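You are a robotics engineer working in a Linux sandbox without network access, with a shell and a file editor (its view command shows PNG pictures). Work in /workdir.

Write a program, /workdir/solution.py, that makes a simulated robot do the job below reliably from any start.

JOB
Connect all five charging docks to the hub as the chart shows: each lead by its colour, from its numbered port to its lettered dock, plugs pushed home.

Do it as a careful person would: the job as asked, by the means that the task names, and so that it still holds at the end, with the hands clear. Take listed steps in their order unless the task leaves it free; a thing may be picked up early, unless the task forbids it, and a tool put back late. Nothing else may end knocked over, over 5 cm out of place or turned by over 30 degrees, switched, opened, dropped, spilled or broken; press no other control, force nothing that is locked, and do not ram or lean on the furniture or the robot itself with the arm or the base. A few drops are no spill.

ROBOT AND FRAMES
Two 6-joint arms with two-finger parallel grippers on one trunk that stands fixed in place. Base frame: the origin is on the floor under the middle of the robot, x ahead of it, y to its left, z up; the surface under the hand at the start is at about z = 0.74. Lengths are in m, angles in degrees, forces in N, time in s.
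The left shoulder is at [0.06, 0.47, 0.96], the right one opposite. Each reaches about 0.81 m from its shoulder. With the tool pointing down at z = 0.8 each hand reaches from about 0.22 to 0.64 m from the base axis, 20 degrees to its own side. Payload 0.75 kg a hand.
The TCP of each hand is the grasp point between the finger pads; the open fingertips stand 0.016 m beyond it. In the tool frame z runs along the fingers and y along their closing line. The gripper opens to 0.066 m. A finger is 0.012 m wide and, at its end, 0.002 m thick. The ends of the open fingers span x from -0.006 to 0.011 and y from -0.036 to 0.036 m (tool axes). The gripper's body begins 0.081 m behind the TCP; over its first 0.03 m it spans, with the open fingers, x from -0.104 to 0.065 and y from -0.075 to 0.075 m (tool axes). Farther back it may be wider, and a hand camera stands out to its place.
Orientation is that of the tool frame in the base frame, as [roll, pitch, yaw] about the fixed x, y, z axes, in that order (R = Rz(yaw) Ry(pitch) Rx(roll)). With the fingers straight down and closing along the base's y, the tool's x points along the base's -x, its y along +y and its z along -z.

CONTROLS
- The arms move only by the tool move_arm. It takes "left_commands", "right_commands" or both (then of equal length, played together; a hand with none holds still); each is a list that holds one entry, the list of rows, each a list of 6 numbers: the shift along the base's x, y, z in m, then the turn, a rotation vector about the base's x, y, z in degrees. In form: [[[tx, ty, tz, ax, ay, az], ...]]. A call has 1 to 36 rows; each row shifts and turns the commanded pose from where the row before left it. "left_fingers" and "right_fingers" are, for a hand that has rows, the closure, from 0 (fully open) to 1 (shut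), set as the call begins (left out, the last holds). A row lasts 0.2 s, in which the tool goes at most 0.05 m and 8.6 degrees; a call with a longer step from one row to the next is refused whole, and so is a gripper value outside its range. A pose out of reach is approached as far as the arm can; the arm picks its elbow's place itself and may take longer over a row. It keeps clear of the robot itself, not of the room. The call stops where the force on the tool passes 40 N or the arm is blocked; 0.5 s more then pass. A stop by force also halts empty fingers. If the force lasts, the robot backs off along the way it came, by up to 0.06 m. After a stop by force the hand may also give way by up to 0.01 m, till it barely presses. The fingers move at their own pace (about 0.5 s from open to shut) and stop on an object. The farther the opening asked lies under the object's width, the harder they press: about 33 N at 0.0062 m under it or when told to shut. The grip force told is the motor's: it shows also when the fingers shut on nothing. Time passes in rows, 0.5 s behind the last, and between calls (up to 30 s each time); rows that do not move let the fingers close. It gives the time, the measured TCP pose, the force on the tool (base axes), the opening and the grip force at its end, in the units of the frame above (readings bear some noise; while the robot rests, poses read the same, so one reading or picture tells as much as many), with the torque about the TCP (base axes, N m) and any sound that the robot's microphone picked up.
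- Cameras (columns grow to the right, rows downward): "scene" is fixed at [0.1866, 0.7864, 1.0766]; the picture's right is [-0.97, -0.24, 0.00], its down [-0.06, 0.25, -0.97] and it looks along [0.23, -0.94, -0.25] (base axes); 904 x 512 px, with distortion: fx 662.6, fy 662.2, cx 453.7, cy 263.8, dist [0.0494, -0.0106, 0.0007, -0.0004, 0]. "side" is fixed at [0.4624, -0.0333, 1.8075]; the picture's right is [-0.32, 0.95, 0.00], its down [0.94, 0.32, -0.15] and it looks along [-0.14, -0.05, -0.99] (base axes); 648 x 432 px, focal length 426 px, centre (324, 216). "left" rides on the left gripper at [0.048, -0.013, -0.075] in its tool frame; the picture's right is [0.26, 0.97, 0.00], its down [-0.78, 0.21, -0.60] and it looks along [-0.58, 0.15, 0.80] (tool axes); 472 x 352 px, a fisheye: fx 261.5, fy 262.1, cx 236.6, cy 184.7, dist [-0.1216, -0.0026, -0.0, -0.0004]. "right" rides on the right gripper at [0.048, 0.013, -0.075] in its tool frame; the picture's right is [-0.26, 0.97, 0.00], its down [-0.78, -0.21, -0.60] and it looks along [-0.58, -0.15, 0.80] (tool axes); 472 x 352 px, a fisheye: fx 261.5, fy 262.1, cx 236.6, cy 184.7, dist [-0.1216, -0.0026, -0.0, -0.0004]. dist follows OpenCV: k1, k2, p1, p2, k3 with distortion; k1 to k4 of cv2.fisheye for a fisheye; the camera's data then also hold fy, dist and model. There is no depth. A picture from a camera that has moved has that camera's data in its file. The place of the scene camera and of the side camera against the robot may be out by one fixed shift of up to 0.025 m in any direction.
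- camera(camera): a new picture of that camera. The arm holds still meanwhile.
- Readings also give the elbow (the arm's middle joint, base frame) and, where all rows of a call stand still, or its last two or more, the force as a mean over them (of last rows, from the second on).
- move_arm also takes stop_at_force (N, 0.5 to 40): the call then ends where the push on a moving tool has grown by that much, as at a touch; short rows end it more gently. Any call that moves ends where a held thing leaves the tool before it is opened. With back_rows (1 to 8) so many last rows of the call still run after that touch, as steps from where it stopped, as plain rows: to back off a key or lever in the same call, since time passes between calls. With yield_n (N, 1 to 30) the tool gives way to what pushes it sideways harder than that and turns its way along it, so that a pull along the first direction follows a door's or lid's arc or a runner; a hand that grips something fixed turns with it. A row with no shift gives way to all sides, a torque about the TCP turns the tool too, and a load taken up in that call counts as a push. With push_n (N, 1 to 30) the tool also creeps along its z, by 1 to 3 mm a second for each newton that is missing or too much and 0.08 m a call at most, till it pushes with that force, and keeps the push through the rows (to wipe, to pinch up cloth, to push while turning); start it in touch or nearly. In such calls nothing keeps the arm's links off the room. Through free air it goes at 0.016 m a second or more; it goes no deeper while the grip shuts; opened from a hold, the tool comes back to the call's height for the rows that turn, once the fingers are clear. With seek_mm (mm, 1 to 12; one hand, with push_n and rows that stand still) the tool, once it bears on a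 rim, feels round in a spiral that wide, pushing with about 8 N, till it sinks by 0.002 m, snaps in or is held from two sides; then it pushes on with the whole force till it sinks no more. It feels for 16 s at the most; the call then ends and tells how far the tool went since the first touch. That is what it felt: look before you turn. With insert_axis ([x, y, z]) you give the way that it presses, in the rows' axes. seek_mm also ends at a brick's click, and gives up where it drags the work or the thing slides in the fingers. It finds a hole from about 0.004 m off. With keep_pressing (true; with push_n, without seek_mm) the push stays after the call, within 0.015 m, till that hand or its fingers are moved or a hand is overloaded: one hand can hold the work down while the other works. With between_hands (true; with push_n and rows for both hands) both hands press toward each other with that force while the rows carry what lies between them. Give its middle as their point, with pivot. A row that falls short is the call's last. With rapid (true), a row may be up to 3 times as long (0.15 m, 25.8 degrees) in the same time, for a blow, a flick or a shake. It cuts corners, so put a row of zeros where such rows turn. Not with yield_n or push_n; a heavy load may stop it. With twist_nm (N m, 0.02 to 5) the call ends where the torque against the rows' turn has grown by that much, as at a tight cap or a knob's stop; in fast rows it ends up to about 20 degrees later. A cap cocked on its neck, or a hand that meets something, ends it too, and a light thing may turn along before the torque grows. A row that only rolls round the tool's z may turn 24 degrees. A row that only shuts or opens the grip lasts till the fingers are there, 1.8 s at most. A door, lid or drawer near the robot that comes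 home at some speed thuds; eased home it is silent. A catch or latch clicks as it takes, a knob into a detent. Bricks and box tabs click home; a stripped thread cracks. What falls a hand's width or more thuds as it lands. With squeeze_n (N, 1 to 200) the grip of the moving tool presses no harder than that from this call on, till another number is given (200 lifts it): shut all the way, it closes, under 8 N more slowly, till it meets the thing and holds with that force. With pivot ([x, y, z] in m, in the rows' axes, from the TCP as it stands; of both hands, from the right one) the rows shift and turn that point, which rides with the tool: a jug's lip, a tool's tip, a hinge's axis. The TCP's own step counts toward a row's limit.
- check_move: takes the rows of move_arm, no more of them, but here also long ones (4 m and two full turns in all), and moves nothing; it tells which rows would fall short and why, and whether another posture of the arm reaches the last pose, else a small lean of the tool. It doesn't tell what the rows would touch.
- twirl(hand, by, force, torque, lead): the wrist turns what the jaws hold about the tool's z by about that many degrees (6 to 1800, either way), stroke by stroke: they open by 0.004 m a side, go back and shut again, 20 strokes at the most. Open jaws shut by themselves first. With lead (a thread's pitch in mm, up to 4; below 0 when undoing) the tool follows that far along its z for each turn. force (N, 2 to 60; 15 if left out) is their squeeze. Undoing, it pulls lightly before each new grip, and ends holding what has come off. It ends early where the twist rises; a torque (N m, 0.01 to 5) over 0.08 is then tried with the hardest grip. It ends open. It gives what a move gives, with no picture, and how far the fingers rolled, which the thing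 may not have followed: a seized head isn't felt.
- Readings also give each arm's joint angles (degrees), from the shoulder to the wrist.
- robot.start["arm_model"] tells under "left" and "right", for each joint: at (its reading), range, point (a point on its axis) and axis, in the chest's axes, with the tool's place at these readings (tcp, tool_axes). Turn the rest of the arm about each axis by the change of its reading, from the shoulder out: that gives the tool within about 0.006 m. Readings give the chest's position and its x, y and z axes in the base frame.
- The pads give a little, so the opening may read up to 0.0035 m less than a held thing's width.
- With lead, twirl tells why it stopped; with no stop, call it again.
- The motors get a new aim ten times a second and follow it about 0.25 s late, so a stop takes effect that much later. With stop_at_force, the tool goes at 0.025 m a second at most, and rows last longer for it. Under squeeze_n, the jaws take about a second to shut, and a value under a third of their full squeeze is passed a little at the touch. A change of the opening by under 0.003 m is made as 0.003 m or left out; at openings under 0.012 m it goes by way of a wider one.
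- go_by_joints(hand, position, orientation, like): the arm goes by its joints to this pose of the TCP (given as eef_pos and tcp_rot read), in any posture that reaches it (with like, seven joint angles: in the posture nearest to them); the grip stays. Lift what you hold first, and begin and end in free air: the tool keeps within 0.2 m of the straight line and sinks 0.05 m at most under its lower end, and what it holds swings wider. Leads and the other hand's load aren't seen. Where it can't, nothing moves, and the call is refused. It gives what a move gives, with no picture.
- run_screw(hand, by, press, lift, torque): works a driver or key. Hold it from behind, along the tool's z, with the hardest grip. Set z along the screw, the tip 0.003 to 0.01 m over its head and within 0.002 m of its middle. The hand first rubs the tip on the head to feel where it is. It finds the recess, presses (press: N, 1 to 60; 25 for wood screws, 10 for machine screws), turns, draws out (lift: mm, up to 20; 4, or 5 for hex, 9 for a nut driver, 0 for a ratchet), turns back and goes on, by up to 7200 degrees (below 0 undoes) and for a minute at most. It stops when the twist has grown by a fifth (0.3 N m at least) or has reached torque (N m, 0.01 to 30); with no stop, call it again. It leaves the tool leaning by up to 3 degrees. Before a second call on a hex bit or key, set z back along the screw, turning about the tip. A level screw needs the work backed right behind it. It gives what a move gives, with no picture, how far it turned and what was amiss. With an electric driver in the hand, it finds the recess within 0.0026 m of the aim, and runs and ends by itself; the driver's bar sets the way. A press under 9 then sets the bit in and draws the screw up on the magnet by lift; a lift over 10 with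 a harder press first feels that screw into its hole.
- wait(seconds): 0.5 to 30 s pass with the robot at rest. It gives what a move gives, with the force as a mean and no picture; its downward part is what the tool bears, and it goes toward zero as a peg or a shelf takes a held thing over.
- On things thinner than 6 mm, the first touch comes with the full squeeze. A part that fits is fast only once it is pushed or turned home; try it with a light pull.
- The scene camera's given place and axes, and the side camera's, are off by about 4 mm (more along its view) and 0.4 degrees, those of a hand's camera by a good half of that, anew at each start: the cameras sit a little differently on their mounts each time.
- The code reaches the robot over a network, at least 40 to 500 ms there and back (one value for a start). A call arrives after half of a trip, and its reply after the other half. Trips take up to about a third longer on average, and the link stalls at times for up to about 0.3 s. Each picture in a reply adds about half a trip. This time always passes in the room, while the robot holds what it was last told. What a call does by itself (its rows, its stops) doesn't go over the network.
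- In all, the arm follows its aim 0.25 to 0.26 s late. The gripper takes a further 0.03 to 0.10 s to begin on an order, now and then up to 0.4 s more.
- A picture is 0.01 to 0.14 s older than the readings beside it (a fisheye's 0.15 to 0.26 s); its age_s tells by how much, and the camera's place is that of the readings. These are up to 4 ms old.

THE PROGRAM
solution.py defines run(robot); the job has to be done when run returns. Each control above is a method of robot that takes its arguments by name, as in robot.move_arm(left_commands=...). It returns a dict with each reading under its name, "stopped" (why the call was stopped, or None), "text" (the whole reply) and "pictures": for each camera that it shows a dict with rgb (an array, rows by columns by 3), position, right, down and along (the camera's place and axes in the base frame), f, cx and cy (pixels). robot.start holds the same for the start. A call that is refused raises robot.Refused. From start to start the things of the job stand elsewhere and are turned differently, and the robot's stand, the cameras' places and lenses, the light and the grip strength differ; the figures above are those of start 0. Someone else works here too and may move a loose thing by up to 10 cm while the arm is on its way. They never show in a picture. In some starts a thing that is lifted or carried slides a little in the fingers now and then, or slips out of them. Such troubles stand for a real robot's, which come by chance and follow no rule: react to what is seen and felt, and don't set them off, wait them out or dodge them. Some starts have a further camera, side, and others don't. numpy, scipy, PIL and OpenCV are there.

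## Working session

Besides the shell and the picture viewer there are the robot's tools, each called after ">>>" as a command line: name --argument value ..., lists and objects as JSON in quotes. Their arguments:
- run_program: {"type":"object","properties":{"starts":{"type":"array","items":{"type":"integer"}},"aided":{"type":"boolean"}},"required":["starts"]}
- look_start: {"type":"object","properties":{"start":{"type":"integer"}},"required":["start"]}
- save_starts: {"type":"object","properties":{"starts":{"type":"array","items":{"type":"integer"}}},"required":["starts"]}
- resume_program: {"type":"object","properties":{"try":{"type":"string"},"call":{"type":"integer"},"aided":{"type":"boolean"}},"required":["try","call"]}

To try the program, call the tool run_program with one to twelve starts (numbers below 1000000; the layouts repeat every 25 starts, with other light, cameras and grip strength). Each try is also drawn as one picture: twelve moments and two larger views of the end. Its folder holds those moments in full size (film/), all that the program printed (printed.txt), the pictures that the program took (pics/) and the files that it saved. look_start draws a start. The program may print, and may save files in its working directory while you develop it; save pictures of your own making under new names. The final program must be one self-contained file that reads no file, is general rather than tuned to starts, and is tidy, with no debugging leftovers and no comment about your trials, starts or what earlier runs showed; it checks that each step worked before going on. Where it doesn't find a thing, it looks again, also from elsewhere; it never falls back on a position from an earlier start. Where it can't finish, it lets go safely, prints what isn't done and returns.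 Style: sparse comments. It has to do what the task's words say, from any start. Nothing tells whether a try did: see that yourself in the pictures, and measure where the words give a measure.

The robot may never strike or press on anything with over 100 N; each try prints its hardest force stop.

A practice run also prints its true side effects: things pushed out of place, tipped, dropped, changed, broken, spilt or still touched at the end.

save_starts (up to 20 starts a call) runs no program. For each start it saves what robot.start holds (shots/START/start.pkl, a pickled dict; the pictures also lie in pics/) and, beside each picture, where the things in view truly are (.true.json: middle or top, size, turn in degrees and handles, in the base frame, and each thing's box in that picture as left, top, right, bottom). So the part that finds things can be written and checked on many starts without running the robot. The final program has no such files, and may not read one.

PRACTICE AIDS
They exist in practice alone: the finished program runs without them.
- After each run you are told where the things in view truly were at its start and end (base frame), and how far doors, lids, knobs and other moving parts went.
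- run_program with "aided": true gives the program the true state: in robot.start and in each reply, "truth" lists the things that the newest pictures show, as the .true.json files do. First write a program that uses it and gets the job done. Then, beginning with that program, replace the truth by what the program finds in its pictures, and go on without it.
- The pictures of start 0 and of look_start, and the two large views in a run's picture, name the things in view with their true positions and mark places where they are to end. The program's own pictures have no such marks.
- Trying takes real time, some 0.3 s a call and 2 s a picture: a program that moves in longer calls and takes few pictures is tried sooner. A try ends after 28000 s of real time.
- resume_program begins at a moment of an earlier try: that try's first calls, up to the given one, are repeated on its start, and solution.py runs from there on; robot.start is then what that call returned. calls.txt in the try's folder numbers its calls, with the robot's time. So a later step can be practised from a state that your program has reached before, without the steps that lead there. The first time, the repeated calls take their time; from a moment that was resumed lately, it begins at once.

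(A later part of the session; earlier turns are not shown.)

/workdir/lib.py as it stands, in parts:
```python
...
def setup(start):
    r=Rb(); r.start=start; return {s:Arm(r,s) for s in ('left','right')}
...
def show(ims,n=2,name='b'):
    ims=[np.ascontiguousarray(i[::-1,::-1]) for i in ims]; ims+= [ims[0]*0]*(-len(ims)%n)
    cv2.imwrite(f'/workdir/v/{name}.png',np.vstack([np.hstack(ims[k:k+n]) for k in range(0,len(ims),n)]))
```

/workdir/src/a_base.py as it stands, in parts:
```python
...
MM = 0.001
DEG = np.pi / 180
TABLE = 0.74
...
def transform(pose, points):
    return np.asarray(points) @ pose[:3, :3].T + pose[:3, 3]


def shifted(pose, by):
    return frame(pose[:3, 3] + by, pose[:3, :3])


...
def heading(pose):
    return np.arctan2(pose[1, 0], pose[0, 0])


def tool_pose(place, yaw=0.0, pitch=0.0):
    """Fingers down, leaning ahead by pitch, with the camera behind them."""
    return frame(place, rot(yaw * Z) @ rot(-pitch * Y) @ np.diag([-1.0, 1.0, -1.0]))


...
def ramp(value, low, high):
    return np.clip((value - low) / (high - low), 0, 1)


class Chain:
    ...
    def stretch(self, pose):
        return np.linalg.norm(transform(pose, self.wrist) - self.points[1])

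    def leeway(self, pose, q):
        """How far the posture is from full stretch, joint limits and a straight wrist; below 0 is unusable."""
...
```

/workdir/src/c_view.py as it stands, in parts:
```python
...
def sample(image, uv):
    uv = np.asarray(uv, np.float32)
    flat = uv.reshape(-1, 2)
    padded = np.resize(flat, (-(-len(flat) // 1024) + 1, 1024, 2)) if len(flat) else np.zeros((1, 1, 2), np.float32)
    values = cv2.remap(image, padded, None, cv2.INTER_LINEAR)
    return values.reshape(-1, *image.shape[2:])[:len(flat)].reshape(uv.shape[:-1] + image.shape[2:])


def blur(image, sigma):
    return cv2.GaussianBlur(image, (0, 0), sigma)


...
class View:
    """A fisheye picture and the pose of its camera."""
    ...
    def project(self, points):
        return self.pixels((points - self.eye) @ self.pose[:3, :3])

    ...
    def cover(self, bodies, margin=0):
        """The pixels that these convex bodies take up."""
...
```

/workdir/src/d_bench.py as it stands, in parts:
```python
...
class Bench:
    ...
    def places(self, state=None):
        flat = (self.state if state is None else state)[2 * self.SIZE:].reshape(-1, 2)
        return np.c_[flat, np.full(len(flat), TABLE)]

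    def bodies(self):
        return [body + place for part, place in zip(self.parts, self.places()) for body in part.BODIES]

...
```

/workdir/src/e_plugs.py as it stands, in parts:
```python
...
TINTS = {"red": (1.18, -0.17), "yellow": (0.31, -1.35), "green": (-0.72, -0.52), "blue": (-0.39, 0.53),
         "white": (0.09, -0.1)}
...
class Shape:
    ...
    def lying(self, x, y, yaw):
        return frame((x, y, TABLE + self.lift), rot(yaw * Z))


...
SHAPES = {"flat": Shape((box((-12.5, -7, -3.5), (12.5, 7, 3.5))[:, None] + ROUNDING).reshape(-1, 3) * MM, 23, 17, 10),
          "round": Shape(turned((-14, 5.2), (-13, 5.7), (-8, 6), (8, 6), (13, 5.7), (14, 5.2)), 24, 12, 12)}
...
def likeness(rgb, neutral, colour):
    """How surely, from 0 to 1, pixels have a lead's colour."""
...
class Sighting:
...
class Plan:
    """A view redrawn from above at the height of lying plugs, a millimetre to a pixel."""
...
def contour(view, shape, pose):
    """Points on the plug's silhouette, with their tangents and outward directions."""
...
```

```bash
cd /workdir; cat src/e_plugs.py src/f_read.py lib.py t4.py
```

```text
# ---------------------------------------------------------------- plugs

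# Tints as log(red / green), log(blue / green), against the table's.
TINTS = {"red": (1.18, -0.17), "yellow": (0.31, -1.35), "green": (-0.72, -0.52), "blue": (-0.39, 0.53),
         "white": (0.09, -0.1)}


def turned(*rings):
    """A body of revolution about x, from (x, radius) in mm."""
    angles = np.arange(20) * 18 * DEG
    return np.array([(x, r * np.cos(a), r * np.sin(a)) for x, r in rings for a in angles]) * MM


class Shape:
    """A plug, from the middle of its grip; its tip points along x."""

    def __init__(self, grip, tip, width, height):
        self.grip, self.tip, self.width, self.lift = grip, X * tip * MM, width * MM, height * MM / 2
        self.bodies = [grip, turned((-14, 4.5), (-24, 3.2))]
        self.stub = turned((-24, 2), (-38, 2))

    def lying(self, x, y, yaw):
        return frame((x, y, TABLE + self.lift), rot(yaw * Z))


ROUNDING = 1.5 * unit(np.array([step for step in np.ndindex(3, 3, 3) if step != (1, 1, 1)]) - 1.0)
SHAPES = {"flat": Shape((box((-12.5, -7, -3.5), (12.5, 7, 3.5))[:, None] + ROUNDING).reshape(-1, 3) * MM, 23, 17, 10),
          "round": Shape(turned((-14, 5.2), (-13, 5.7), (-8, 6), (8, 6), (13, 5.7), (14, 5.2)), 24, 12, 12)}


def tint(rgb, neutral):
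    level = np.log((rgb + 5) / (neutral + 5))
    return level[..., ::2] - level[..., 1:2]


def likeness(rgb, neutral, colour):
    """How surely, from 0 to 1, pixels have a lead's colour."""
    shade, wanted = tint(rgb, neutral), np.array(TINTS[colour], np.float32)
    share, size = shade @ wanted / (wanted @ wanted), np.linalg.norm(shade, axis=-1)
    lit = ramp(rgb.max(-1) / neutral.max(), 0.2, 0.32)
    if colour == "white":
        return ramp(share, 0.2, 0.55) * ramp(size, 0.42, 0.3) * ramp(rgb[..., 1] / neutral[1], 0.33, 0.45)
    return ramp(share, 0.22, 0.5) * ramp(share * np.linalg.norm(wanted) / (size + 1e-6), 0.82, 0.92) * lit


class Sighting:
    def __init__(self, colour, kind, pose, score):
        self.colour, self.kind, self.pose, self.score = colour, kind, pose, score


class Plan:
    """A view redrawn from above at the height of lying plugs, a millimetre to a pixel."""
    CORNER = np.array([0.17, -0.6, TABLE + 5.5 * MM])
    GRID = np.moveaxis(np.mgrid[:430, :1200, :1][..., 0], 0, -1) * MM + CORNER

    def __init__(self, view, bench):
        self.view = view
        uv = view.project(self.GRID)
        rgb = sample(view.rgb, uv)
        distance = np.linalg.norm(self.GRID - view.eye, axis=-1)
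        self.detail = (view.eye[2] - TABLE) ** 0.5 / distance ** 1.5
        open_view = view.free * ~view.cover(bench.bodies(), 1)
        self.valid = (sample(open_view, uv) > 0.99) & (self.detail > 1.3) & (view.eye[2] - TABLE > 0.22 * distance)
        bare = rgb[self.valid & (self.GRID[..., 0] > 0.24) & (self.GRID[..., 0] < 0.52) & (np.abs(self.GRID[..., 1]) < 0.42)]
        self.neutral = np.median(bare[::7], axis=0) if len(bare) > 1500 else None
        self.colours = {colour: np.zeros(self.valid.shape, np.float32) for colour in TINTS}
        if self.neutral is None:
            self.valid[:] = False
            return
        for colour, layer in self.colours.items():
            layer[self.valid] = likeness(rgb[self.valid], self.neutral, colour)
        level = np.where(self.valid, rgb[..., 0], self.neutral[0]).astype(np.uint8)
        self.colours["white"] *= ramp(level / (cv2.medianBlur(level, 55) + 1.0), 0.88, 1.08).astype(np.float32)

    @classmethod
    def cells(cls, points):
        return (np.asarray(points)[..., 1::-1] - cls.CORNER[1::-1]) / MM

    def stencil(self, shape, pose, half, shaded):
        """Weights for a plug at this pose: plus where it shows, minus in a band round it; its shaded side may not count."""
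        whole, lit = np.zeros((2, 6 * half + 3, 6 * half + 3), np.uint8)
        for body in shape.bodies + [shape.stub]:
            rays = transform(pose, body) - self.view.eye
            hits = self.view.eye + rays * (self.CORNER[2] - self.view.eye[2]) / rays[:, 2:]
            corners = np.int32(3 * (self.cells(hits) - self.cells(pose[:3, 3]) + half) + 1.5)
            cv2.fillConvexPoly(whole, cv2.convexHull(corners), 1)
            cv2.fillConvexPoly(lit, cv2.convexHull(corners[body[:, 2] > 0.4 * body[:, 2].max()]), 1)
        band = cv2.dilate(whole, cv2.getStructuringElement(cv2.MORPH_RECT, (15, 15))) - whole
        weights = np.float32(whole if shaded else lit) - np.float32(0.8) * band
        return cv2.resize(weights, (2 * half + 1,) * 2, interpolation=cv2.INTER_AREA)

    def plugs(self, colour):
        """The plugs of a colour that lie in sight, surest first."""
        half, slack = 46, 11
        evidence = np.pad((2 * self.colours[colour] - 1) * self.valid, half + slack)
        layer, found = self.colours[colour], []
        thickness = blur(layer, 7) * (blur(layer, 3) > 0.75) * (cv2.blur(layer, (71, 71)) < 0.4 * cv2.blur(np.float32(self.valid), (71, 71)))
        for _ in range(5):
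            row, column = np.unravel_index(thickness.argmax(), thickness.shape)
            if thickness[row, column] < 0.35:
                break
            cv2.circle(thickness, (int(column), int(row)), 22, 0, -1)
            window = evidence[row:, column:][:2 * (half + slack) + 1, :2 * (half + slack) + 1]

            def trial(kind, yaw):
                pose = SHAPES[kind].lying(*self.GRID[row, column, :2], yaw)
                stencil = self.stencil(SHAPES[kind], pose, half, colour != "white")
                scores = cv2.matchTemplate(window, stencil, cv2.TM_CCORR) / np.abs(stencil).sum()
                step = np.array(np.unravel_index(scores.argmax(), scores.shape)) - slack
                return Sighting(colour, kind, shifted(pose, np.r_[step, 0] * MM), scores.max())

            rough = [max((trial(kind, yaw) for yaw in np.arange(0, 360, 15) * DEG), key=lambda s: s.score) for kind in SHAPES]
            best = max((trial(s.kind, heading(s.pose) + turn * DEG) for s in rough for turn in (-8, -4, 0, 4, 8)),
                       key=lambda s: s.score)
            if best.score > 0.5 and all(np.linalg.norm(twist(best.pose, s.pose)[:3]) > 12 * MM for s in found):
                found.append(best)
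        return sorted(found, key=lambda s: -s.score)


def contour(view, shape, pose):
    """Points on the plug's silhouette, with their tangents and outward directions."""
    bodies, pieces = [transform(pose, body) for body in shape.bodies + [shape.stub]], []
    for index, body in enumerate(bodies[:-1]):
        ring = view.outline(body)
        ring = np.vstack([ring, ring[:1]])
        way = np.r_[0, np.cumsum(np.linalg.norm(np.diff(view.project(ring), axis=0), axis=1))]
        marks = np.linspace(0, way[-1], int(np.clip(way[-1] / 3, 12, 60)), endpoint=False)
        points, ahead = (np.stack([np.interp(marks + k, way, ring[:, axis], period=way[-1]) for axis in range(3)], 1)
                         for k in (0, 0.5))
        clear = view.free * ~view.cover(bodies[:index] + bodies[index + 1:], 2)
        sight = unit(points - view.eye)
        outward = sight - unit(body.mean(0) - view.eye)
        pieces.append(np.stack([points, unit(ahead - points), outward])[:, sample(clear, view.project(points)) > 0.99])
    return np.concatenate(pieces, 1)


def fit_plug(view, neutral, colour, kind, expected, spread, start=None):
    """Fits a plug's pose to its silhouette; spread is the doubt along and about its own axes.

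    Gives the pose and the share of the silhouette that fits.
    """
    pose, prior, share = expected if start is None else start, np.diag(np.asarray(spread) ** -2.0), 0
    soft = 16 * np.sqrt(view.rgb)
    for reach in (7, 5, 3, 2, 2):
        points, tangents, outward = contour(view, SHAPES[kind], pose)
        if len(points) < 12:
            return expected, 0
        uv, normal = view.normals(points, tangents, outward)
        steps, lines = across(uv, normal, reach)
        profile = sample(soft, lines).mean(0)
        own = likeness((profile / 16) ** 2, neutral, colour)
        beyond = 1 - np.roll(own, -9, 1)
        if colour == "white":
            beyond = np.maximum(beyond, 0.7 * ramp(np.roll(profile, 9, 1) / (np.roll(profile, -9, 1) + 1), 1.05, 1.2)[..., 0])
        change = 4 * np.linalg.norm(gaussian_filter1d(profile, 2.5, axis=1, order=1), axis=2)
        offset, height = peak(steps, change * gaussian_filter1d(np.roll(own, 9, 1) * beyond, 3), reach)
        target, local = uv + offset[:, None] * normal, transform(inverse(pose), points)
        for _ in range(3):
            residual, gradient = view.misfit(transform(pose, local), target, normal)
            gradient = gradient @ pose[:3, :3]
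            jacobian = np.c_[gradient, np.cross(local, gradient)]
            weight = np.minimum(height / 5, 1) ** 2 * robust(residual, 0.7 * reach)
            away = twist(np.eye(4), inverse(expected) @ pose)
            step = -np.linalg.solve((jacobian.T * weight) @ jacobian + prior, jacobian.T @ (weight * residual) + prior @ away)
            pose = pose @ twisted(np.eye(4), step)
        share = weight.mean()
    return pose, share


# ---------------------------------------------------------------- labels and chart

GLYPH = 20


def glyph_stencil(char, height):
    canvas = np.zeros((160, 160), np.uint8)
    cv2.putText(canvas, char, (30, 120), cv2.FONT_HERSHEY_SIMPLEX, 4, 255, 15)
    left, top, wide, high = cv2.boundingRect(canvas)
    size = round(height * (0.7 if char.isdigit() and char != "1" else 1.1 * wide / high)), height
    stencil = cv2.resize(canvas[top:top + high, left:left + wide], size, interpolation=cv2.INTER_AREA)
    return blur(np.pad(stencil, ((2, 2), (2 + (height - size[0]) // 2,) * 2)).astype(np.float32), 1)


def glyph_scores(patch, alphabet):
    """How well each character fits a patch; digits are light on dark, letters dark on light."""
    patch = np.float32(patch if alphabet.isdigit() else -patch)
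    return np.array([max(cv2.matchTemplate(patch, glyph_stencil(char, GLYPH + change), cv2.TM_CCOEFF_NORMED).max()
                         for change in (-2, 0, 2)) for char in alphabet])


PATCH = np.moveaxis(np.mgrid[-16:17, -16:17], 0, -1) / GLYPH


def label_scores(view, part, socket):
    """The scores of the label on top of and on the front of a socket, where in sight, each with its weight."""
    results = []
    for (place, up, height), face in zip(part.LABEL_PLACES, (Z, -X)):
        centre = socket + np.array(place) * MM
        points = centre - height * MM * (PATCH[..., :1] * up + PATCH[..., 1:] * Y)
        sight = view.eye - centre
        rows = height * MM * view.focal[0] * (sight @ face) / (sight @ sight)
        if rows > 6 and view.shows(points[3:-3, 5:-5]).all():
            results.append((glyph_scores(sample(view.grey, view.project(points)), part.LABELS), min(rows, 15)))
    return results


def assignment(scores):
    """The best one-to-one choice of a column for each row, or None unless it is clearly the best."""
    rows, columns = linear_sum_assignment(scores, maximize=True)
    chosen = scores[rows, columns]
    swaps = chosen[:, None] + chosen - scores[:, columns] - scores[:, columns].T + np.eye(len(rows))
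    return columns if np.sort(chosen)[1] > 0.45 and swaps.min() > 0.08 else None


def chart_bars(view, depth):
    """The view redrawn on an upright plane, and the two ends of each coloured bar in it."""
    z, y = np.mgrid[1.1:0.76:-MM, 0.6:-0.6:-MM]
    uv = view.project(np.dstack([np.full(y.shape, depth), y, z]))
    rgb, valid = sample(view.rgb, uv), sample(view.free, uv) > 0.99
    neutral, bars = np.median(rgb[valid][::11], axis=0), {}
    for colour in ("red", "yellow", "green", "blue"):
        mask = np.uint8((likeness(rgb, neutral, colour) > 0.9) & valid)
        count, labels, stats, _ = cv2.connectedComponentsWithStats(mask)
        long = [k for k in range(1, count) if stats[k, 2] > 100 and 4 < stats[k, 4] / stats[k, 2] < 20]
        if long:
            points = np.argwhere(labels == max(long, key=lambda k: stats[k, 4]))[:, ::-1]
            middle = points.mean(0)
            way = np.linalg.svd(points - middle, full_matrices=False)[2][0]
            way *= np.sign(way[0])
            bars[colour] = middle + np.outer(np.percentile((points - middle) @ way, [0.5, 99.5]), way)
    return rgb, bars


def read_chart(view, depth):
    """For each colour the port's number and the dock's letter, or None if this view does not tell."""
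    rgb, bars = chart_bars(view, depth)
    if len(bars) < 4:
        return None
    pitch, length, readings = 31, 200, []
    for white in range(5):
        colours = sorted(bars, key=lambda colour: bars[colour][:, 1].mean())
        colours.insert(white, "white")
        seen = np.concatenate([bars[colour] for colour in colours if colour in bars])
        drawn = np.array([(50.0 + u, pitch * (row + 1)) for row in range(5) if row != white for u in (0, length)])
        warp = cv2.findHomography(seen, drawn)[0]
        if warp is None or np.abs(cv2.perspectiveTransform(seen[None], warp)[0] - drawn).max() > 2.5:
            continue
        sheet = cv2.warpPerspective(np.sqrt(rgb.mean(2)), warp, (length + 100, 6 * pitch))
        tables = [np.array([glyph_scores(cv2.getRectSubPix(sheet, (31, 29), (column, pitch * (row + 1))), part.LABELS)
                            for row in range(5)]) for part, column in ((Hub, 33), (Dock, length + 70))]
        ports, docks = map(assignment, tables)
        if ports is not None and docks is not None:
            readings.append({colour: (Hub.LABELS[port], Dock.LABELS[dock]) for colour, port, dock in zip(colours, ports, docks)})
    return readings[0] if len(readings) == 1 else None
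import pickle,time,sys,glob
for f in sorted(glob.glob('/workdir/src/[a-f]_*.py')): exec(compile(open(f).read(),f,'exec'))
np.set_printoptions(precision=1,suppress=True,linewidth=200)
class Rb: pass
OFF={0:-.05,1:-.05,16:-.05,23:-.05,9:-.1,10:.05,20:.05,12:.1,18:.1}
def setup(start):
    r=Rb(); r.start=start; return {s:Arm(r,s) for s in ('left','right')}
def mkview(arm,pic,width,given,mount):
    v=View(pic,mount); v.arm=arm; v.mount=mount; v.q=arm.chain.solve(picture_pose(pic)@inverse(given),arm.rest); v.tracked=False
    v.free[v.cover(fingers(np.eye(4),width),3)]=0; return v
def draw(v,B=None,k=2):
    im=cv2.resize(v.rgb[...,::-1]*(0.55+0.45*v.free[...,None]),None,fx=k,fy=k,interpolation=cv2.INTER_CUBIC); im=(np.clip(im/255,0,1)**0.7*255).astype(np.uint8)
    if B is not None and B.parts:
        e=B.visible(v,B.edges,B.places())
        for u in v.project(e['point']): cv2.circle(im,((u+0.5)*k-0.5).round().astype(int),1,(0,0,255) if v.tracked else (255,0,255),-1)
    return im
def show(ims,n=2,name='b'):
    ims=[np.ascontiguousarray(i[::-1,::-1]) for i in ims]; ims+= [ims[0]*0]*(-len(ims)%n)
    cv2.imwrite(f'/workdir/v/{name}.png',np.vstack([np.hstack(ims[k:k+n]) for k in range(0,len(ims),n)]))
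exec(open('lib.py').read())
out=pickle.load(open('views011.pkl','rb')); res=[]; miss=[]; T=0; N=0
class FB:
    def __init__(s,pl): s.pl=pl
    def bodies(s): return [b+p for part,p in zip([Hub]+[Dock]*5,s.pl) for b in part.BODIES]
for s,V in out.items():
    for d in V:
        v=View(d['pic'],d['pose']); v.free=d['free'].astype(np.float32); t=time.time(); P=Plan(v,FB(d['places']))
        tr=[(t_['name'].split()[:2],np.array(t_['centre'])+d['off'],t_['yaw']+90) for t_ in V[0]['truth']+V[8]['truth']+V[2]['truth']+V[10]['truth']+d['truth'] if 'plug' in t_['name']]; tr={tuple(k):(c,y) for k,c,y in tr}
        got=set()
        for col in TINTS:
            for g in P.plugs(col):
                pose,share=fit_plug(v,P.neutral,col,g.kind,g.pose,[3*MM,3*MM,0.3*MM,0.5*DEG,0.5*DEG,6*DEG])
                k=min([k for k in tr if k[0]==col],key=lambda k:np.linalg.norm(tr[k][0]-pose[:3,3])); c,y=tr[k]; e=(pose[:3,3]-c)@pose[:3,:3]*1000; ey=(heading(pose)/DEG-y+180)%360-180
                det=sample(P.detail.astype(np.float32),Plan.cells(pose[None,:3,3]))[0]
                if k[1]!=g.kind or np.abs(e).max()>8 or abs(ey)>10: print('BAD',s,d['i'],col,g.kind,k[1],pose[:2,3]*1000,e,round(ey),'%.2f %.2f det %.1f'%(g.score,share,det))
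                else: res.append((e[0],e[1],ey,g.score,share,det,col=='white',g.kind=='flat')); got.add(k)
        T+=time.time()-t; N+=1
        for k,(c,y) in tr.items():
            if k not in got and sample(cv2.erode(P.valid.astype(np.float32),np.ones((41,41))),Plan.cells(c[None]))[0]>0.9: miss.append((s,d['i'],k,round(float(sample(P.detail.astype(np.float32),Plan.cells(c[None]))[0]),1)))
r=np.array(res); np.set_printoptions(precision=2); print(T/N,miss)
for name,m in (('near',r[:,5]>4),('far',r[:,5]<=4),('white',r[:,6]>0),('flat',r[:,7]>0),('round',r[:,7]==0)): print(name,m.sum(),r[m].mean(0)[:5],r[m].std(0)[:5],r[m].min(0)[3:5])
```

```bash
cd /workdir; cat t3.py t5.py e3.py; time python3 t4.py > /tmp/t4.out; grep -c BAD /tmp/t4.out; grep -v BAD /tmp/t4.out | cut -c1-1200
```

```text
exec(open('lib.py').read())
out={}
for s in (3,9,12,17,20,7):
    D=pickle.load(open(f'runs/011_start{s}/log.pkl','rb')); A=setup(D['start']); B=Bench(list(A.values())); L=D['log']
    G={h:inverse(a.pose)@picture_pose(D['start']['pictures'][h]) for h,a in A.items()}
    M={l['side']:fit_mount(l['pic'],G[l['side']]) for l in L[:2]}
    print(s,[twist(G[h],M[h])[:3]*1000 for h in A],[M[h][:3,3]*1000 for h in A]); V=[]; LB={}
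    for i in list(range(2,18))+[0,1]:
        l=L[i]; a=A[l['side']]; v=mkview(a,l['pic'],l['width'],G[a.side],M[a.side]); B.advance(v)
        if not B.parts: B.find_hub(v)
        else: B.track(v,tries=4000 if i==10 else 1000)
        if v.tracked and len(B.parts)<6: B.find_docks(v)
        if i in (2,3,4,10,11): print('   chart',i,''.join(c[0]+p+k for c,(p,k) in (read_chart(v,0.66) or {}).items()),end='')
        if v.tracked and i in (2,4,5,10,12,13):
            for k,(part,pl) in enumerate(zip(B.parts,B.places())):
                for j,so in enumerate(part.SOCKETS):
                    for sc,w in label_scores(v,part,pl+so): LB.setdefault((k,j),[]).append((sc,w))
        off=B.places()[0]-[0.5255,-0.005+OFF.get(s,0),TABLE]
        V.append(dict(i=i,pic=l['pic'],pose=v.pose,free=v.free.astype(np.uint8),truth=l['truth'],off=off,places=B.places(),tracked=v.tracked))
    out[s]=V; print('\n  ',B.places()[:,1]*1000-OFF.get(s,0)*1000)
    S=np.array([np.average([x[0] for x in LB[k]],0,[x[1] for x in LB[k]]) for k in sorted(LB)]); print('  ',assignment(S[:5]),assignment(S[5:]),(100*S.max(1)).round(),(100*np.sort(S,1)[:,-2]).round(),[len(LB[k]) for k in sorted(LB)])
pickle.dump(out,open('views011.pkl','wb'))
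exec(open('lib.py').read())
out=pickle.load(open('views011.pkl','rb')); ims=[]
class FB:
    def __init__(s,pl): s.pl=pl
    def bodies(s): return [b+p for part,p in zip([Hub]+[Dock]*5,s.pl) for b in part.BODIES]
for s,i,col,xy in [(3,4,'green',(475,295)),(3,6,'green',(480,295)),(12,9,'yellow',(475,114)),(17,8,'yellow',(443,33)),(3,10,'white',(450,-170)),(17,16,'white',(448,-124)),(12,9,'white',(466,-40)),(20,16,'white',(480,-181)),(12,2,'white',(545,-66)),(7,14,'white',(550,-230))]:
    d=[d for d in out[s] if d['i']==i][0]; v=View(d['pic'],d['pose']); v.free=d['free'].astype(np.float32); P=Plan(v,FB(d['places']))
    c,r=Plan.cells(np.array(xy+(0,))*MM).astype(int); sl=np.s_[r-50:r+35,c-40:c+40]
    a=sample(v.rgb,v.project(Plan.GRID[sl]))[...,::-1]; b=np.dstack([P.colours[col][sl]*255,P.colours[col][sl]*255,P.valid[sl]*100+P.colours[col][sl]*155])
    ims.append(cv2.resize(np.hstack([a,b]).astype(np.uint8),None,fx=3,fy=3,interpolation=cv2.INTER_NEAREST))
show(ims,4)

import pickle
def run(robot):
    A={s:Arm(robot,s) for s in ('left','right')}; log=[]
    def look(a,p,yaw,th,opening=None):
        P=tool_pose((p[0],p[1]*a.sign,p[2]),yaw*DEG*a.sign,th*DEG)
        a.move(P,still=1,opening=opening); e=twist(P,a.pose)
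        r=robot.camera(camera=a.side); log.append(dict(side=a.side,pic=r['pictures'][a.side],truth=r.get('truth'),pose=a.pose,q=a.q,width=a.width,err=e))
    for a in A.values(): look(a,(0.33,0.38,0.98),0,5)
    for a in A.values():
        look(a,(0.33,0.06,0.93),0,35); look(a,(0.38,0.1 if a.sign>0 else 0.0,0.95),0,70); look(a,(0.33,0.22,0.93),0,25); look(a,(0.34,0.38,0.93),0,20)
        look(a,(0.40,0.30,0.81),-25,22); look(a,(0.47,0.265 if a.sign<0 else 0.25,0.80),0,20,0.011); look(a,(0.47,0.04,0.80),0,28,0.016); look(a,(0.40,0.10,0.81),25,25,0.066)
        a.move(tool_pose((0.33,0.38*a.sign,0.98),0,5*DEG))
    print(np.abs([l['err'][:3] for l in log]).max(1).round(4))
    pickle.dump(dict(log=log,start=robot.start),open('log.pkl','wb'))
132
0.4994357095824348 [(3, 2, ('white', 'flat'), 2.2), (3, 2, ('white', 'round'), 1.7), (3, 5, ('yellow', 'round'), 1.5), (3, 10, ('white', 'round'), 2.1), (3, 0, ('yellow', 'round'), 1.5), (9, 4, ('yellow', 'flat'), 1.7), (9, 10, ('white', 'round'), 1.9), (12, 2, ('yellow', 'round'), 2.6), (12, 2, ('white', 'round'), 2.4), (12, 9, ('yellow', 'round'), 4.2), (17, 4, ('green', 'round'), 3.2), (17, 10, ('white', 'round'), 2.3), (20, 0, ('yellow', 'flat'), 1.6), (7, 5, ('yellow', 'flat'), 1.9), (7, 13, ('white', 'round'), 2.3), (7, 0, ('yellow', 'round'), 1.5), (7, 1, ('white', 'round'), 2.2)]
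near 96 [-0.07 -0.1  -0.21  0.81  0.78] [1.1  0.88 0.95 0.11 0.1 ] [0.52 0.49]
far 284 [-0.31  0.03 -0.13  0.81  0.52] [1.03 1.21 1.81 0.1  0.44] [0.51 0.  ]
white 75 [ 0.23 -0.5  -0.17  0.83  0.62] [1.16 0.77 1.5  0.07 0.38] [0.62 0.  ]
flat 197 [-0.34  0.03 -0.16  0.82  0.67] [1.02 1.12 1.65 0.09 0.34] [0.53 0.  ]
round 183 [-0.16 -0.04 -0.14  0.79  0.49] [1.08 1.16 1.63 0.11 0.44] [0.51 0.  ]
real	0m55.829s
user	0m55.744s
sys	0m0.645s
```

```bash
cd /workdir; python3 - <<'E'
exec(open('lib.py').read())
out=pickle.load(open('views011.pkl','rb')); ims=[]
class FB:
    def __init__(s,pl): s.pl=pl
    def bodies(s): return [b+p for part,p in zip([Hub]+[Dock]*5,s.pl) for b in part.BODIES]
for s,i in [(12,4),(12,12),(17,4),(17,12)]:
    d=[d for d in out[s] if d['i']==i][0]; v=View(d['pic'],d['pose']); v.free=d['free'].astype(np.float32); P=Plan(v,FB(d['places']))
    sl=np.s_[60:400,300:1150] if i<10 else np.s_[60:400,50:900]
    a=sample(v.rgb,v.project(Plan.GRID[sl]))[...,::-1]*(0.5+0.5*P.valid[sl][...,None])
    b=sum(P.colours[c][sl][...,None]*np.array(k) for c,k in dict(red=(0,0,255),green=(0,255,0),blue=(255,0,0),yellow=(0,255,255),white=(255,255,255)).items())
    ims+= [a.astype(np.uint8),np.clip(b,0,255).astype(np.uint8)]
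show(ims,2)
E
```

```text
(no output)
```

View /workdir/v/b.png

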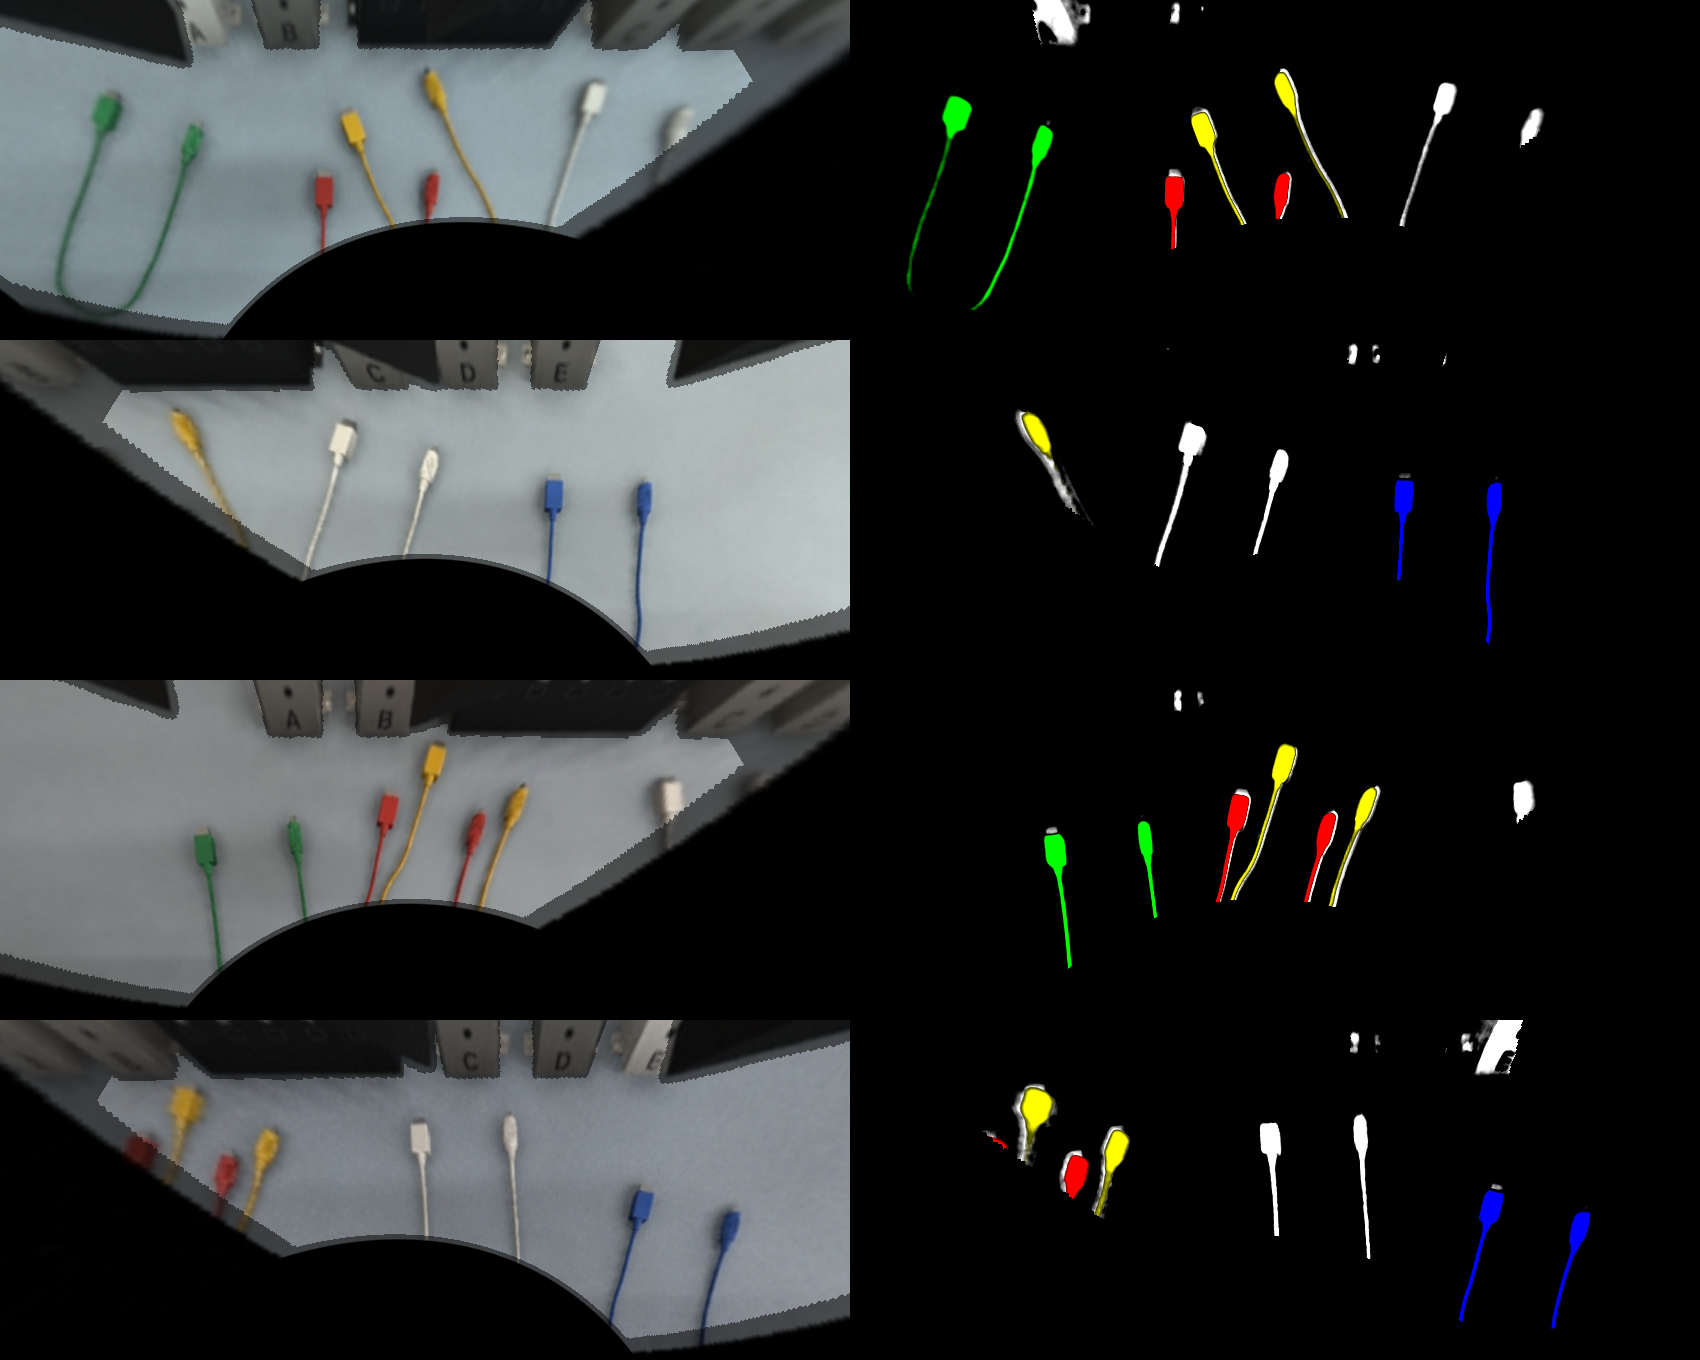

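```bash
cd /workdir; python3 - <<'E'
s=open('src/e_plugs.py').read()
a=s.index('class Sighting:'); b=s.index('def contour(')
new='''class Sighting:
    def __init__(self, colour, kind, pose, score, detail):
        self.colour, self.kind, self.pose, self.score, self.detail = colour, kind, pose, score, detail

    @property
    def place(self):
        return self.pose[:3, 3]


class Plan:
    """A view of the table before the row, redrawn from above at the height of lying plugs, a millimetre to a pixel."""
    CORNER = np.array([0.15, -0.62, TABLE + 5.5 * MM])
    GRID = np.moveaxis(np.mgrid[:450, :1240, :1][..., 0], 0, -1) * MM + CORNER

    def __init__(self, view, bench):
        self.view = view
        uv = view.project(self.GRID)
        rgb = sample(view.rgb, uv)
        distance = np.linalg.norm(self.GRID - view.eye, axis=-1)
        self.detail = np.float32((view.eye[2] - TABLE) ** 0.5 / distance ** 1.5)
        self.valid = sample(view.free * ~view.cover(bench.bodies(), 1), uv) > 0.99
        self.valid &= (self.detail > 1.5) & (view.eye[2] - TABLE > 0.25 * distance) & (self.GRID[..., 0] < bench.front() + 0.01)
        bare = rgb[self.valid & (self.GRID[..., 0] > 0.24) & (np.abs(self.GRID[..., 1]) < 0.45)]
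        self.neutral = np.median(bare[::7], axis=0) if len(bare) > 1500 else None
        self.colours = {colour: np.zeros(self.valid.shape, np.float32) for colour in TINTS}
        if self.neutral is None:
            self.valid[:] = False
            return
        for colour, layer in self.colours.items():
            layer[self.valid] = likeness(rgb[self.valid], self.neutral, colour)
        level = np.where(self.valid, rgb[..., 0], self.neutral[0]).astype(np.uint8)
        fringes = cv2.dilate(np.maximum(self.colours["red"], self.colours["yellow"]), np.ones((7, 7)))
        self.colours["white"] *= ramp(level / (cv2.medianBlur(level, 55) + 1.0), 0.88, 1.08) * ramp(fringes, 0.5, 0.1)

    @classmethod
    def cells(cls, points):
        return (np.asarray(points)[..., 1::-1] - cls.CORNER[1::-1]) / MM

    def at(self, layer, points):
        return sample(np.float32(layer), self.cells(points))

    def stencils(self, shape, pose, half, shaded):
        """Where a plug at this pose shows, with or without its shaded side, and a band round it."""
        whole, lit = np.zeros((2, 6 * half + 3, 6 * half + 3), np.uint8)
        for body in shape.bodies + [shape.stub]:
            rays = transform(pose, body) - self.view.eye
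            hits = self.view.eye + rays * (self.CORNER[2] - self.view.eye[2]) / rays[:, 2:]
            corners = np.int32(3 * (self.cells(hits) - self.cells(pose[:3, 3]) + half) + 1.5)
            cv2.fillConvexPoly(whole, cv2.convexHull(corners), 1)
            cv2.fillConvexPoly(lit, cv2.convexHull(corners[shaded | (body[:, 2] > 0.4 * body[:, 2].max())]), 1)
        band = cv2.dilate(whole, np.ones((37, 37))) - whole
        return [cv2.resize(np.float32(mask), (2 * half + 1,) * 2, interpolation=cv2.INTER_AREA) for mask in (lit, band)]

    def plugs(self, colour):
        """The plugs of a colour that lie in sight, surest first."""
        half, slack, layer, found = 46, 10, self.colours[colour], []
        evidence = np.pad(np.where(self.valid, layer, np.float32(0.4)), half + slack, constant_values=0.4)
        thickness = blur(layer, 7) * (blur(layer, 3) > 0.7)
        cable = cv2.dilate(layer, np.ones((3, 3)))
        yaws = np.arange(0, 360, 4) * DEG
        rays = np.c_[np.cos(yaws), np.sin(yaws), 0 * yaws][:, None] * np.arange(16, 37)[:, None] * -MM
        for _ in range(5):
            row, column = np.unravel_index(thickness.argmax(), thickness.shape)
            if thickness[row, column] < 0.35:
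                break
            cv2.circle(thickness, (int(column), int(row)), 20, 0, -1)
            window = evidence[row:, column:][:2 * (half + slack) + 1, :2 * (half + slack) + 1]

            def trial(kind, yaw):
                pose = SHAPES[kind].lying(*self.GRID[row, column, :2], yaw)
                lit, band = self.stencils(SHAPES[kind], pose, half, colour != "white")
                inside, outside = (cv2.matchTemplate(window, mask, cv2.TM_CCORR) for mask in (lit, band))
                scores = inside / (lit.sum() + outside)
                step = np.array(np.unravel_index(scores.argmax(), scores.shape)) - slack
                return Sighting(colour, kind, shifted(pose, np.r_[step, 0] * MM), scores.max(), self.detail[row, column])

            tails = self.at(cable, self.GRID[row, column] + rays).mean(1)
            if tails.max() > 0.45:
                rough = [max((trial(kind, yaws[tails.argmax()] + turn * DEG) for turn in range(-24, 25, 8)),
                             key=lambda s: s.score) for kind in SHAPES]
                found.append(max((trial(s.kind, heading(s.pose) + turn * DEG) for s in rough for turn in (-3, 0, 3)),
                                 key=lambda s: s.score))
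        found = sorted((s for s in found if s.score > 0.55), key=lambda s: -s.score)
        return [s for k, s in enumerate(found) if all(np.linalg.norm(s.place - t.place) > 16 * MM for t in found[:k])]


'''
open('src/e_plugs.py','w').write(s[:a]+new+s[b:])
s=open('src/d_bench.py').read()
s=s.replace('''    def bodies(self):''','''    def front(self):
        return self.places()[:, 0].min()

    def bodies(self):''')
open('src/d_bench.py','w').write(s)
s=open('t4.py').read()
s=s.replace("    def bodies(s)","    def front(s): return s.pl[:,0].min()\n    def bodies(s)")
open('t4.py','w').write(s)
E
time python3 t4.py > /tmp/t4.out; grep -c BAD /tmp/t4.out; grep BAD /tmp/t4.out | head -40; grep -v BAD /tmp/t4.out | cut -c1-1200
```

```text
28
BAD 3 17 white round flat [ 443.6 -171.7] [-1.3 -2.   1. ] 0 0.66 0.50 det 4.0
BAD 9 6 white flat flat [479.  505.6] [ 45.4 747.7   0.6] 5 0.57 0.29 det 2.5
BAD 9 1 white flat flat [ 418. -243.] [-12.2  -0.7   0. ] 2 0.61 0.00 det 2.6
BAD 12 13 white flat round [ 440. -132.] [-0.4 -4.3 -1. ] -3 0.80 0.00 det 2.1
BAD 12 1 white flat round [ 440. -131.] [ 0.3 -2.7 -1. ] 0 0.80 0.00 det 2.0
BAD 12 1 white flat round [ 256.5 -611.3] [-189.6 -480.8   -1. ] 18 0.64 0.35 det 2.3
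BAD 12 1 white flat round [ 185. -607.] [384.3 383.   -1. ] -146 0.64 0.00 det 2.2
BAD 17 4 white flat flat [329. 603.] [ 120.9 -722.5    0. ] 177 0.61 0.00 det 1.6
BAD 17 13 white flat round [ 455.4 -207.9] [ 1.3  2.6 -1. ] -1 0.79 0.54 det 2.5
BAD 17 14 white round flat [ 359.9 -140.6] [89.7  9.7  0.9] -177 0.57 0.30 det 3.6
BAD 17 14 white round flat [ 378.3 -139.8] [-69.3 -19.8   1. ] -4 0.57 0.35 det 3.5
BAD 17 16 white round round [ 444.5 -209.2] [ 9.9  0.1 -0. ] 165 0.58 0.47 det 3.1
BAD 17 0 white round flat [311.  80.] [ 215.7 -113.3    1. ] 149 0.57 0.00 det 2.0
BAD 17 1 white flat round [ 451. -213.] [-3.2 -1.5 -1. ] 0 0.69 0.00 det 2.3
BAD 17 1 white round flat [ 391. -131.] [-57.1  -9.7   1. ] -3 0.59 0.00 det 2.2
BAD 20 14 white round flat [ 366.4 -148.5] [116.4   8.6   0.9] 179 0.57 0.29 det 3.7
BAD 20 1 white round flat [ 456. -175.] [-23.1  -5.1   1. ] -1 0.56 0.00 det 2.2
BAD 7 4 white flat flat [342. 604.] [-96.1 664.3   0. ] -6 0.58 0.00 det 1.6
BAD 7 13 white flat round [ 447.4 -148.8] [ 2.3  3.9 -1. ] -2 0.82 0.60 det 2.2
BAD 7 14 white round flat [347.2 -87.8] [92.3  7.2  0.9] -175 0.63 0.31 det 2.7
BAD 7 14 white round flat [369.8 -86.1] [-65.  -27.2   1. ] -10 0.63 0.30 det 2.7
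BAD 7 14 white round round [ 381.7 -170.7] [-64.1 -15.9  -0. ] -5 0.58 0.26 det 4.2
BAD 7 14 white round round [ 339.  -175.6] [108.4  10.   -0.1] -180 0.58 0.29 det 4.6
BAD 7 15 white flat round [ 447.2 -155.8] [ 1.5 -2.4 -1. ] -6 0.72 0.38 det 5.9
BAD 7 16 white round round [ 437.2 -151.5] [ 8.6 -1.2 -0. ] 169 0.59 0.47 det 4.4
BAD 7 0 white round flat [405.   5.] [ 49.4 -57.1   1. ] 158 0.60 0.00 det 1.6
BAD 7 0 white flat flat [451. 609.] [243.5 627.1   0. ] 14 0.55 0.00 det 2.0
BAD 7 1 white flat round [ 446.6 -150.2] [ 1.3  3.2 -1. ] -1 0.81 0.62 det 2.1
0.38813501596450806 [(3, 2, ('white', 'round'), 1.7), (9, 5, ('green', 'round'), 1.8), (9, 0, ('green', 'round'), 1.8), (12, 5, ('red', 'flat'), 3.1), (12, 5, ('yellow', 'round'), 1.9), (12, 13, ('white', 'round'), 2.1), (12, 0, ('yellow', 'round'), 1.9), (12, 1, ('white', 'round'), 2.0), (17, 13, ('white', 'round'), 2.5), (20, 0, ('yellow', 'flat'), 1.6), (7, 5, ('yellow', 'flat'), 1.9), (7, 13, ('white', 'round'), 2.3), (7, 0, ('red', 'round'), 1.7), (7, 0, ('yellow', 'flat'), 1.9), (7, 1, ('white', 'round'), 2.2)]
near 80 [-0.2  -0.11 -0.28  0.82  0.78] [0.94 0.86 1.06 0.07 0.1 ] [0.56 0.5 ]
far 260 [-0.33  0.02 -0.12  0.82  0.56] [1.08 1.15 1.68 0.06 0.43] [0.56 0.  ]
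white 71 [ 0.32 -0.51 -0.32  0.82  0.62] [0.85 0.84 1.54 0.07 0.38] [0.6 0. ]
flat 183 [-0.38  0.04 -0.17  0.83  0.68] [0.92 1.09 1.71 0.06 0.33] [0.56 0.  ]
round 157 [-0.21 -0.07 -0.14  0.8   0.52] [1.18 1.09 1.36 0.06 0.44] [0.56 0.  ]
real	0m43.875s
user	0m43.679s
sys	0m0.790s
```

```bash
cd /workdir; python3 - <<'E'
exec(open('lib.py').read())
D=pickle.load(open('runs/011_start3/log.pkl','rb')); A=setup(D['start']); a=A['left']
print(np.degrees(a.chain.limits).T, a.chain.wrist*1000, np.degrees(a.rest))
t=time.time(); n=0
for x,y in ((0.3,0.0),(0.4,0.05),(0.45,0.15),(0.4,0.3),(0.3,0.3),(0.45,0.48)):
    for th in (5,22):
        print(x,y,th,''.join('#' if a.leeway(tool_pose((x,y,0.76),yaw*DEG,th*DEG))>0 else '.' for yaw in range(-180,180,15))); n+=24
print((time.time()-t)/n)
for x in (0.26,0.3,0.34,0.38,0.42,0.46):
    print(x,[min([y for y in np.arange(-200,100,5) if a.chain.stretch(tool_pose((x,y/1000,0.76),0,th*DEG))<0.585]) for th in (12,22,30,38)], [round(a.leeway(tool_pose((x,0,0.76),0,th*DEG)),1) for th in (12,22,30,38)])
print([ (t['name'],t.get('centre'),{k:v for k,v in t.items() if k not in ('name','centre','size','box')}) for t in D['log'][3]['truth'] if 'plug' not in t['name']][:12])
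E
```

```text
[[-175. -104.    2. -175. -105. -175.]
 [ 175.   70.  178.  175.  126.  175.]] [  -0.     0.  -199.7] [ 42.7  -2.  115.4 -12.2  56.1  48.6]
0.3 0.0 5 ####################.###
0.3 0.0 22 #################......#
0.4 0.05 5 ####################..##
0.4 0.05 22 .################.......
0.45 0.15 5 #####################..#
0.45 0.15 22 #####################..#
0.4 0.3 5 ######################..
0.4 0.3 22 #########...##########..
0.3 0.3 5 #####################..#
0.3 0.3 22 ########....#########...
0.45 0.48 5 .#######################
0.45 0.48 22 ..#########...#########.
0.001372974779870775
0.26 [np.int64(-90), np.int64(-100), np.int64(-105), np.int64(-105)] [np.float64(1.3), np.float64(1.3), np.float64(1.3), np.float64(1.2)]
0.3 [np.int64(-80), np.int64(-90), np.int64(-95), np.int64(-100)] [np.float64(1.1), np.float64(1.2), np.float64(1.2), np.float64(1.1)]
0.34 [np.int64(-60), np.int64(-75), np.int64(-85), np.int64(-90)] [np.float64(0.9), np.float64(1.0), np.float64(1.0), np.float64(1.0)]
0.38 [np.int64(-40), np.int64(-60), np.int64(-70), np.int64(-75)] [np.float64(0.7), np.float64(0.8), np.float64(0.9), np.float64(0.8)]
0.42 [np.int64(-20), np.int64(-40), np.int64(-50), np.int64(-60)] [np.float64(0.3), np.float64(0.6), np.float64(0.6), np.float64(0.6)]
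0.46 [np.int64(10), np.int64(-15), np.int64(-30), np.int64(-40)] [np.float64(-0.1), np.float64(0.2), np.float64(0.3), np.float64(0.4)]
[('red lead', [0.259, 0.095, 0.743], {'corners': [[0.363, 0.11, 0.745], [0.214, 0.146, 0.742], [0.19, 0.083, 0.742], [0.336, 0.025, 0.746]], 'top_z': 0.746}), ('blue lead', [0.346, -0.32, 0.744], {'corners': [[0.453, -0.329, 0.745], [0.302, -0.262, 0.746], [0.278, -0.324, 0.744], [0.405, -0.402, 0.746]], 'top_z': 0.746}), ('yellow lead', [0.357, 0.081, 0.742], {'corners': [[0.454, 0.11, 0.745], [0.302, 0.126, 0.742], [0.292, 0.061, 0.742], [0.446, 0.018, 0.746]], 'top_z': 0.746}), ('green lead', [0.36, 0.344, 0.742], {'corners': [[0.459, 0.378, 0.745], [0.298, 0.383, 0.742], [0.293, 0.322, 0.742], [0.449, 0.288, 0.746]], 'top_z': 0.746}), ('white lead', [0.34, -0.256, 0.742], {'corners': [[0.443, -0.267, 0.746], [0.416, -0.182, 0.745], [0.269, -0.249, 0.742], [0.288, -0.306, 0.742]], 'top_z': 0.746}), ('docked battery', [0.572, 0.16, 0.805], {'yaw': -90.0, 'tilt': 180, 'foot_top_z': [0.77, 0.84]})]
```

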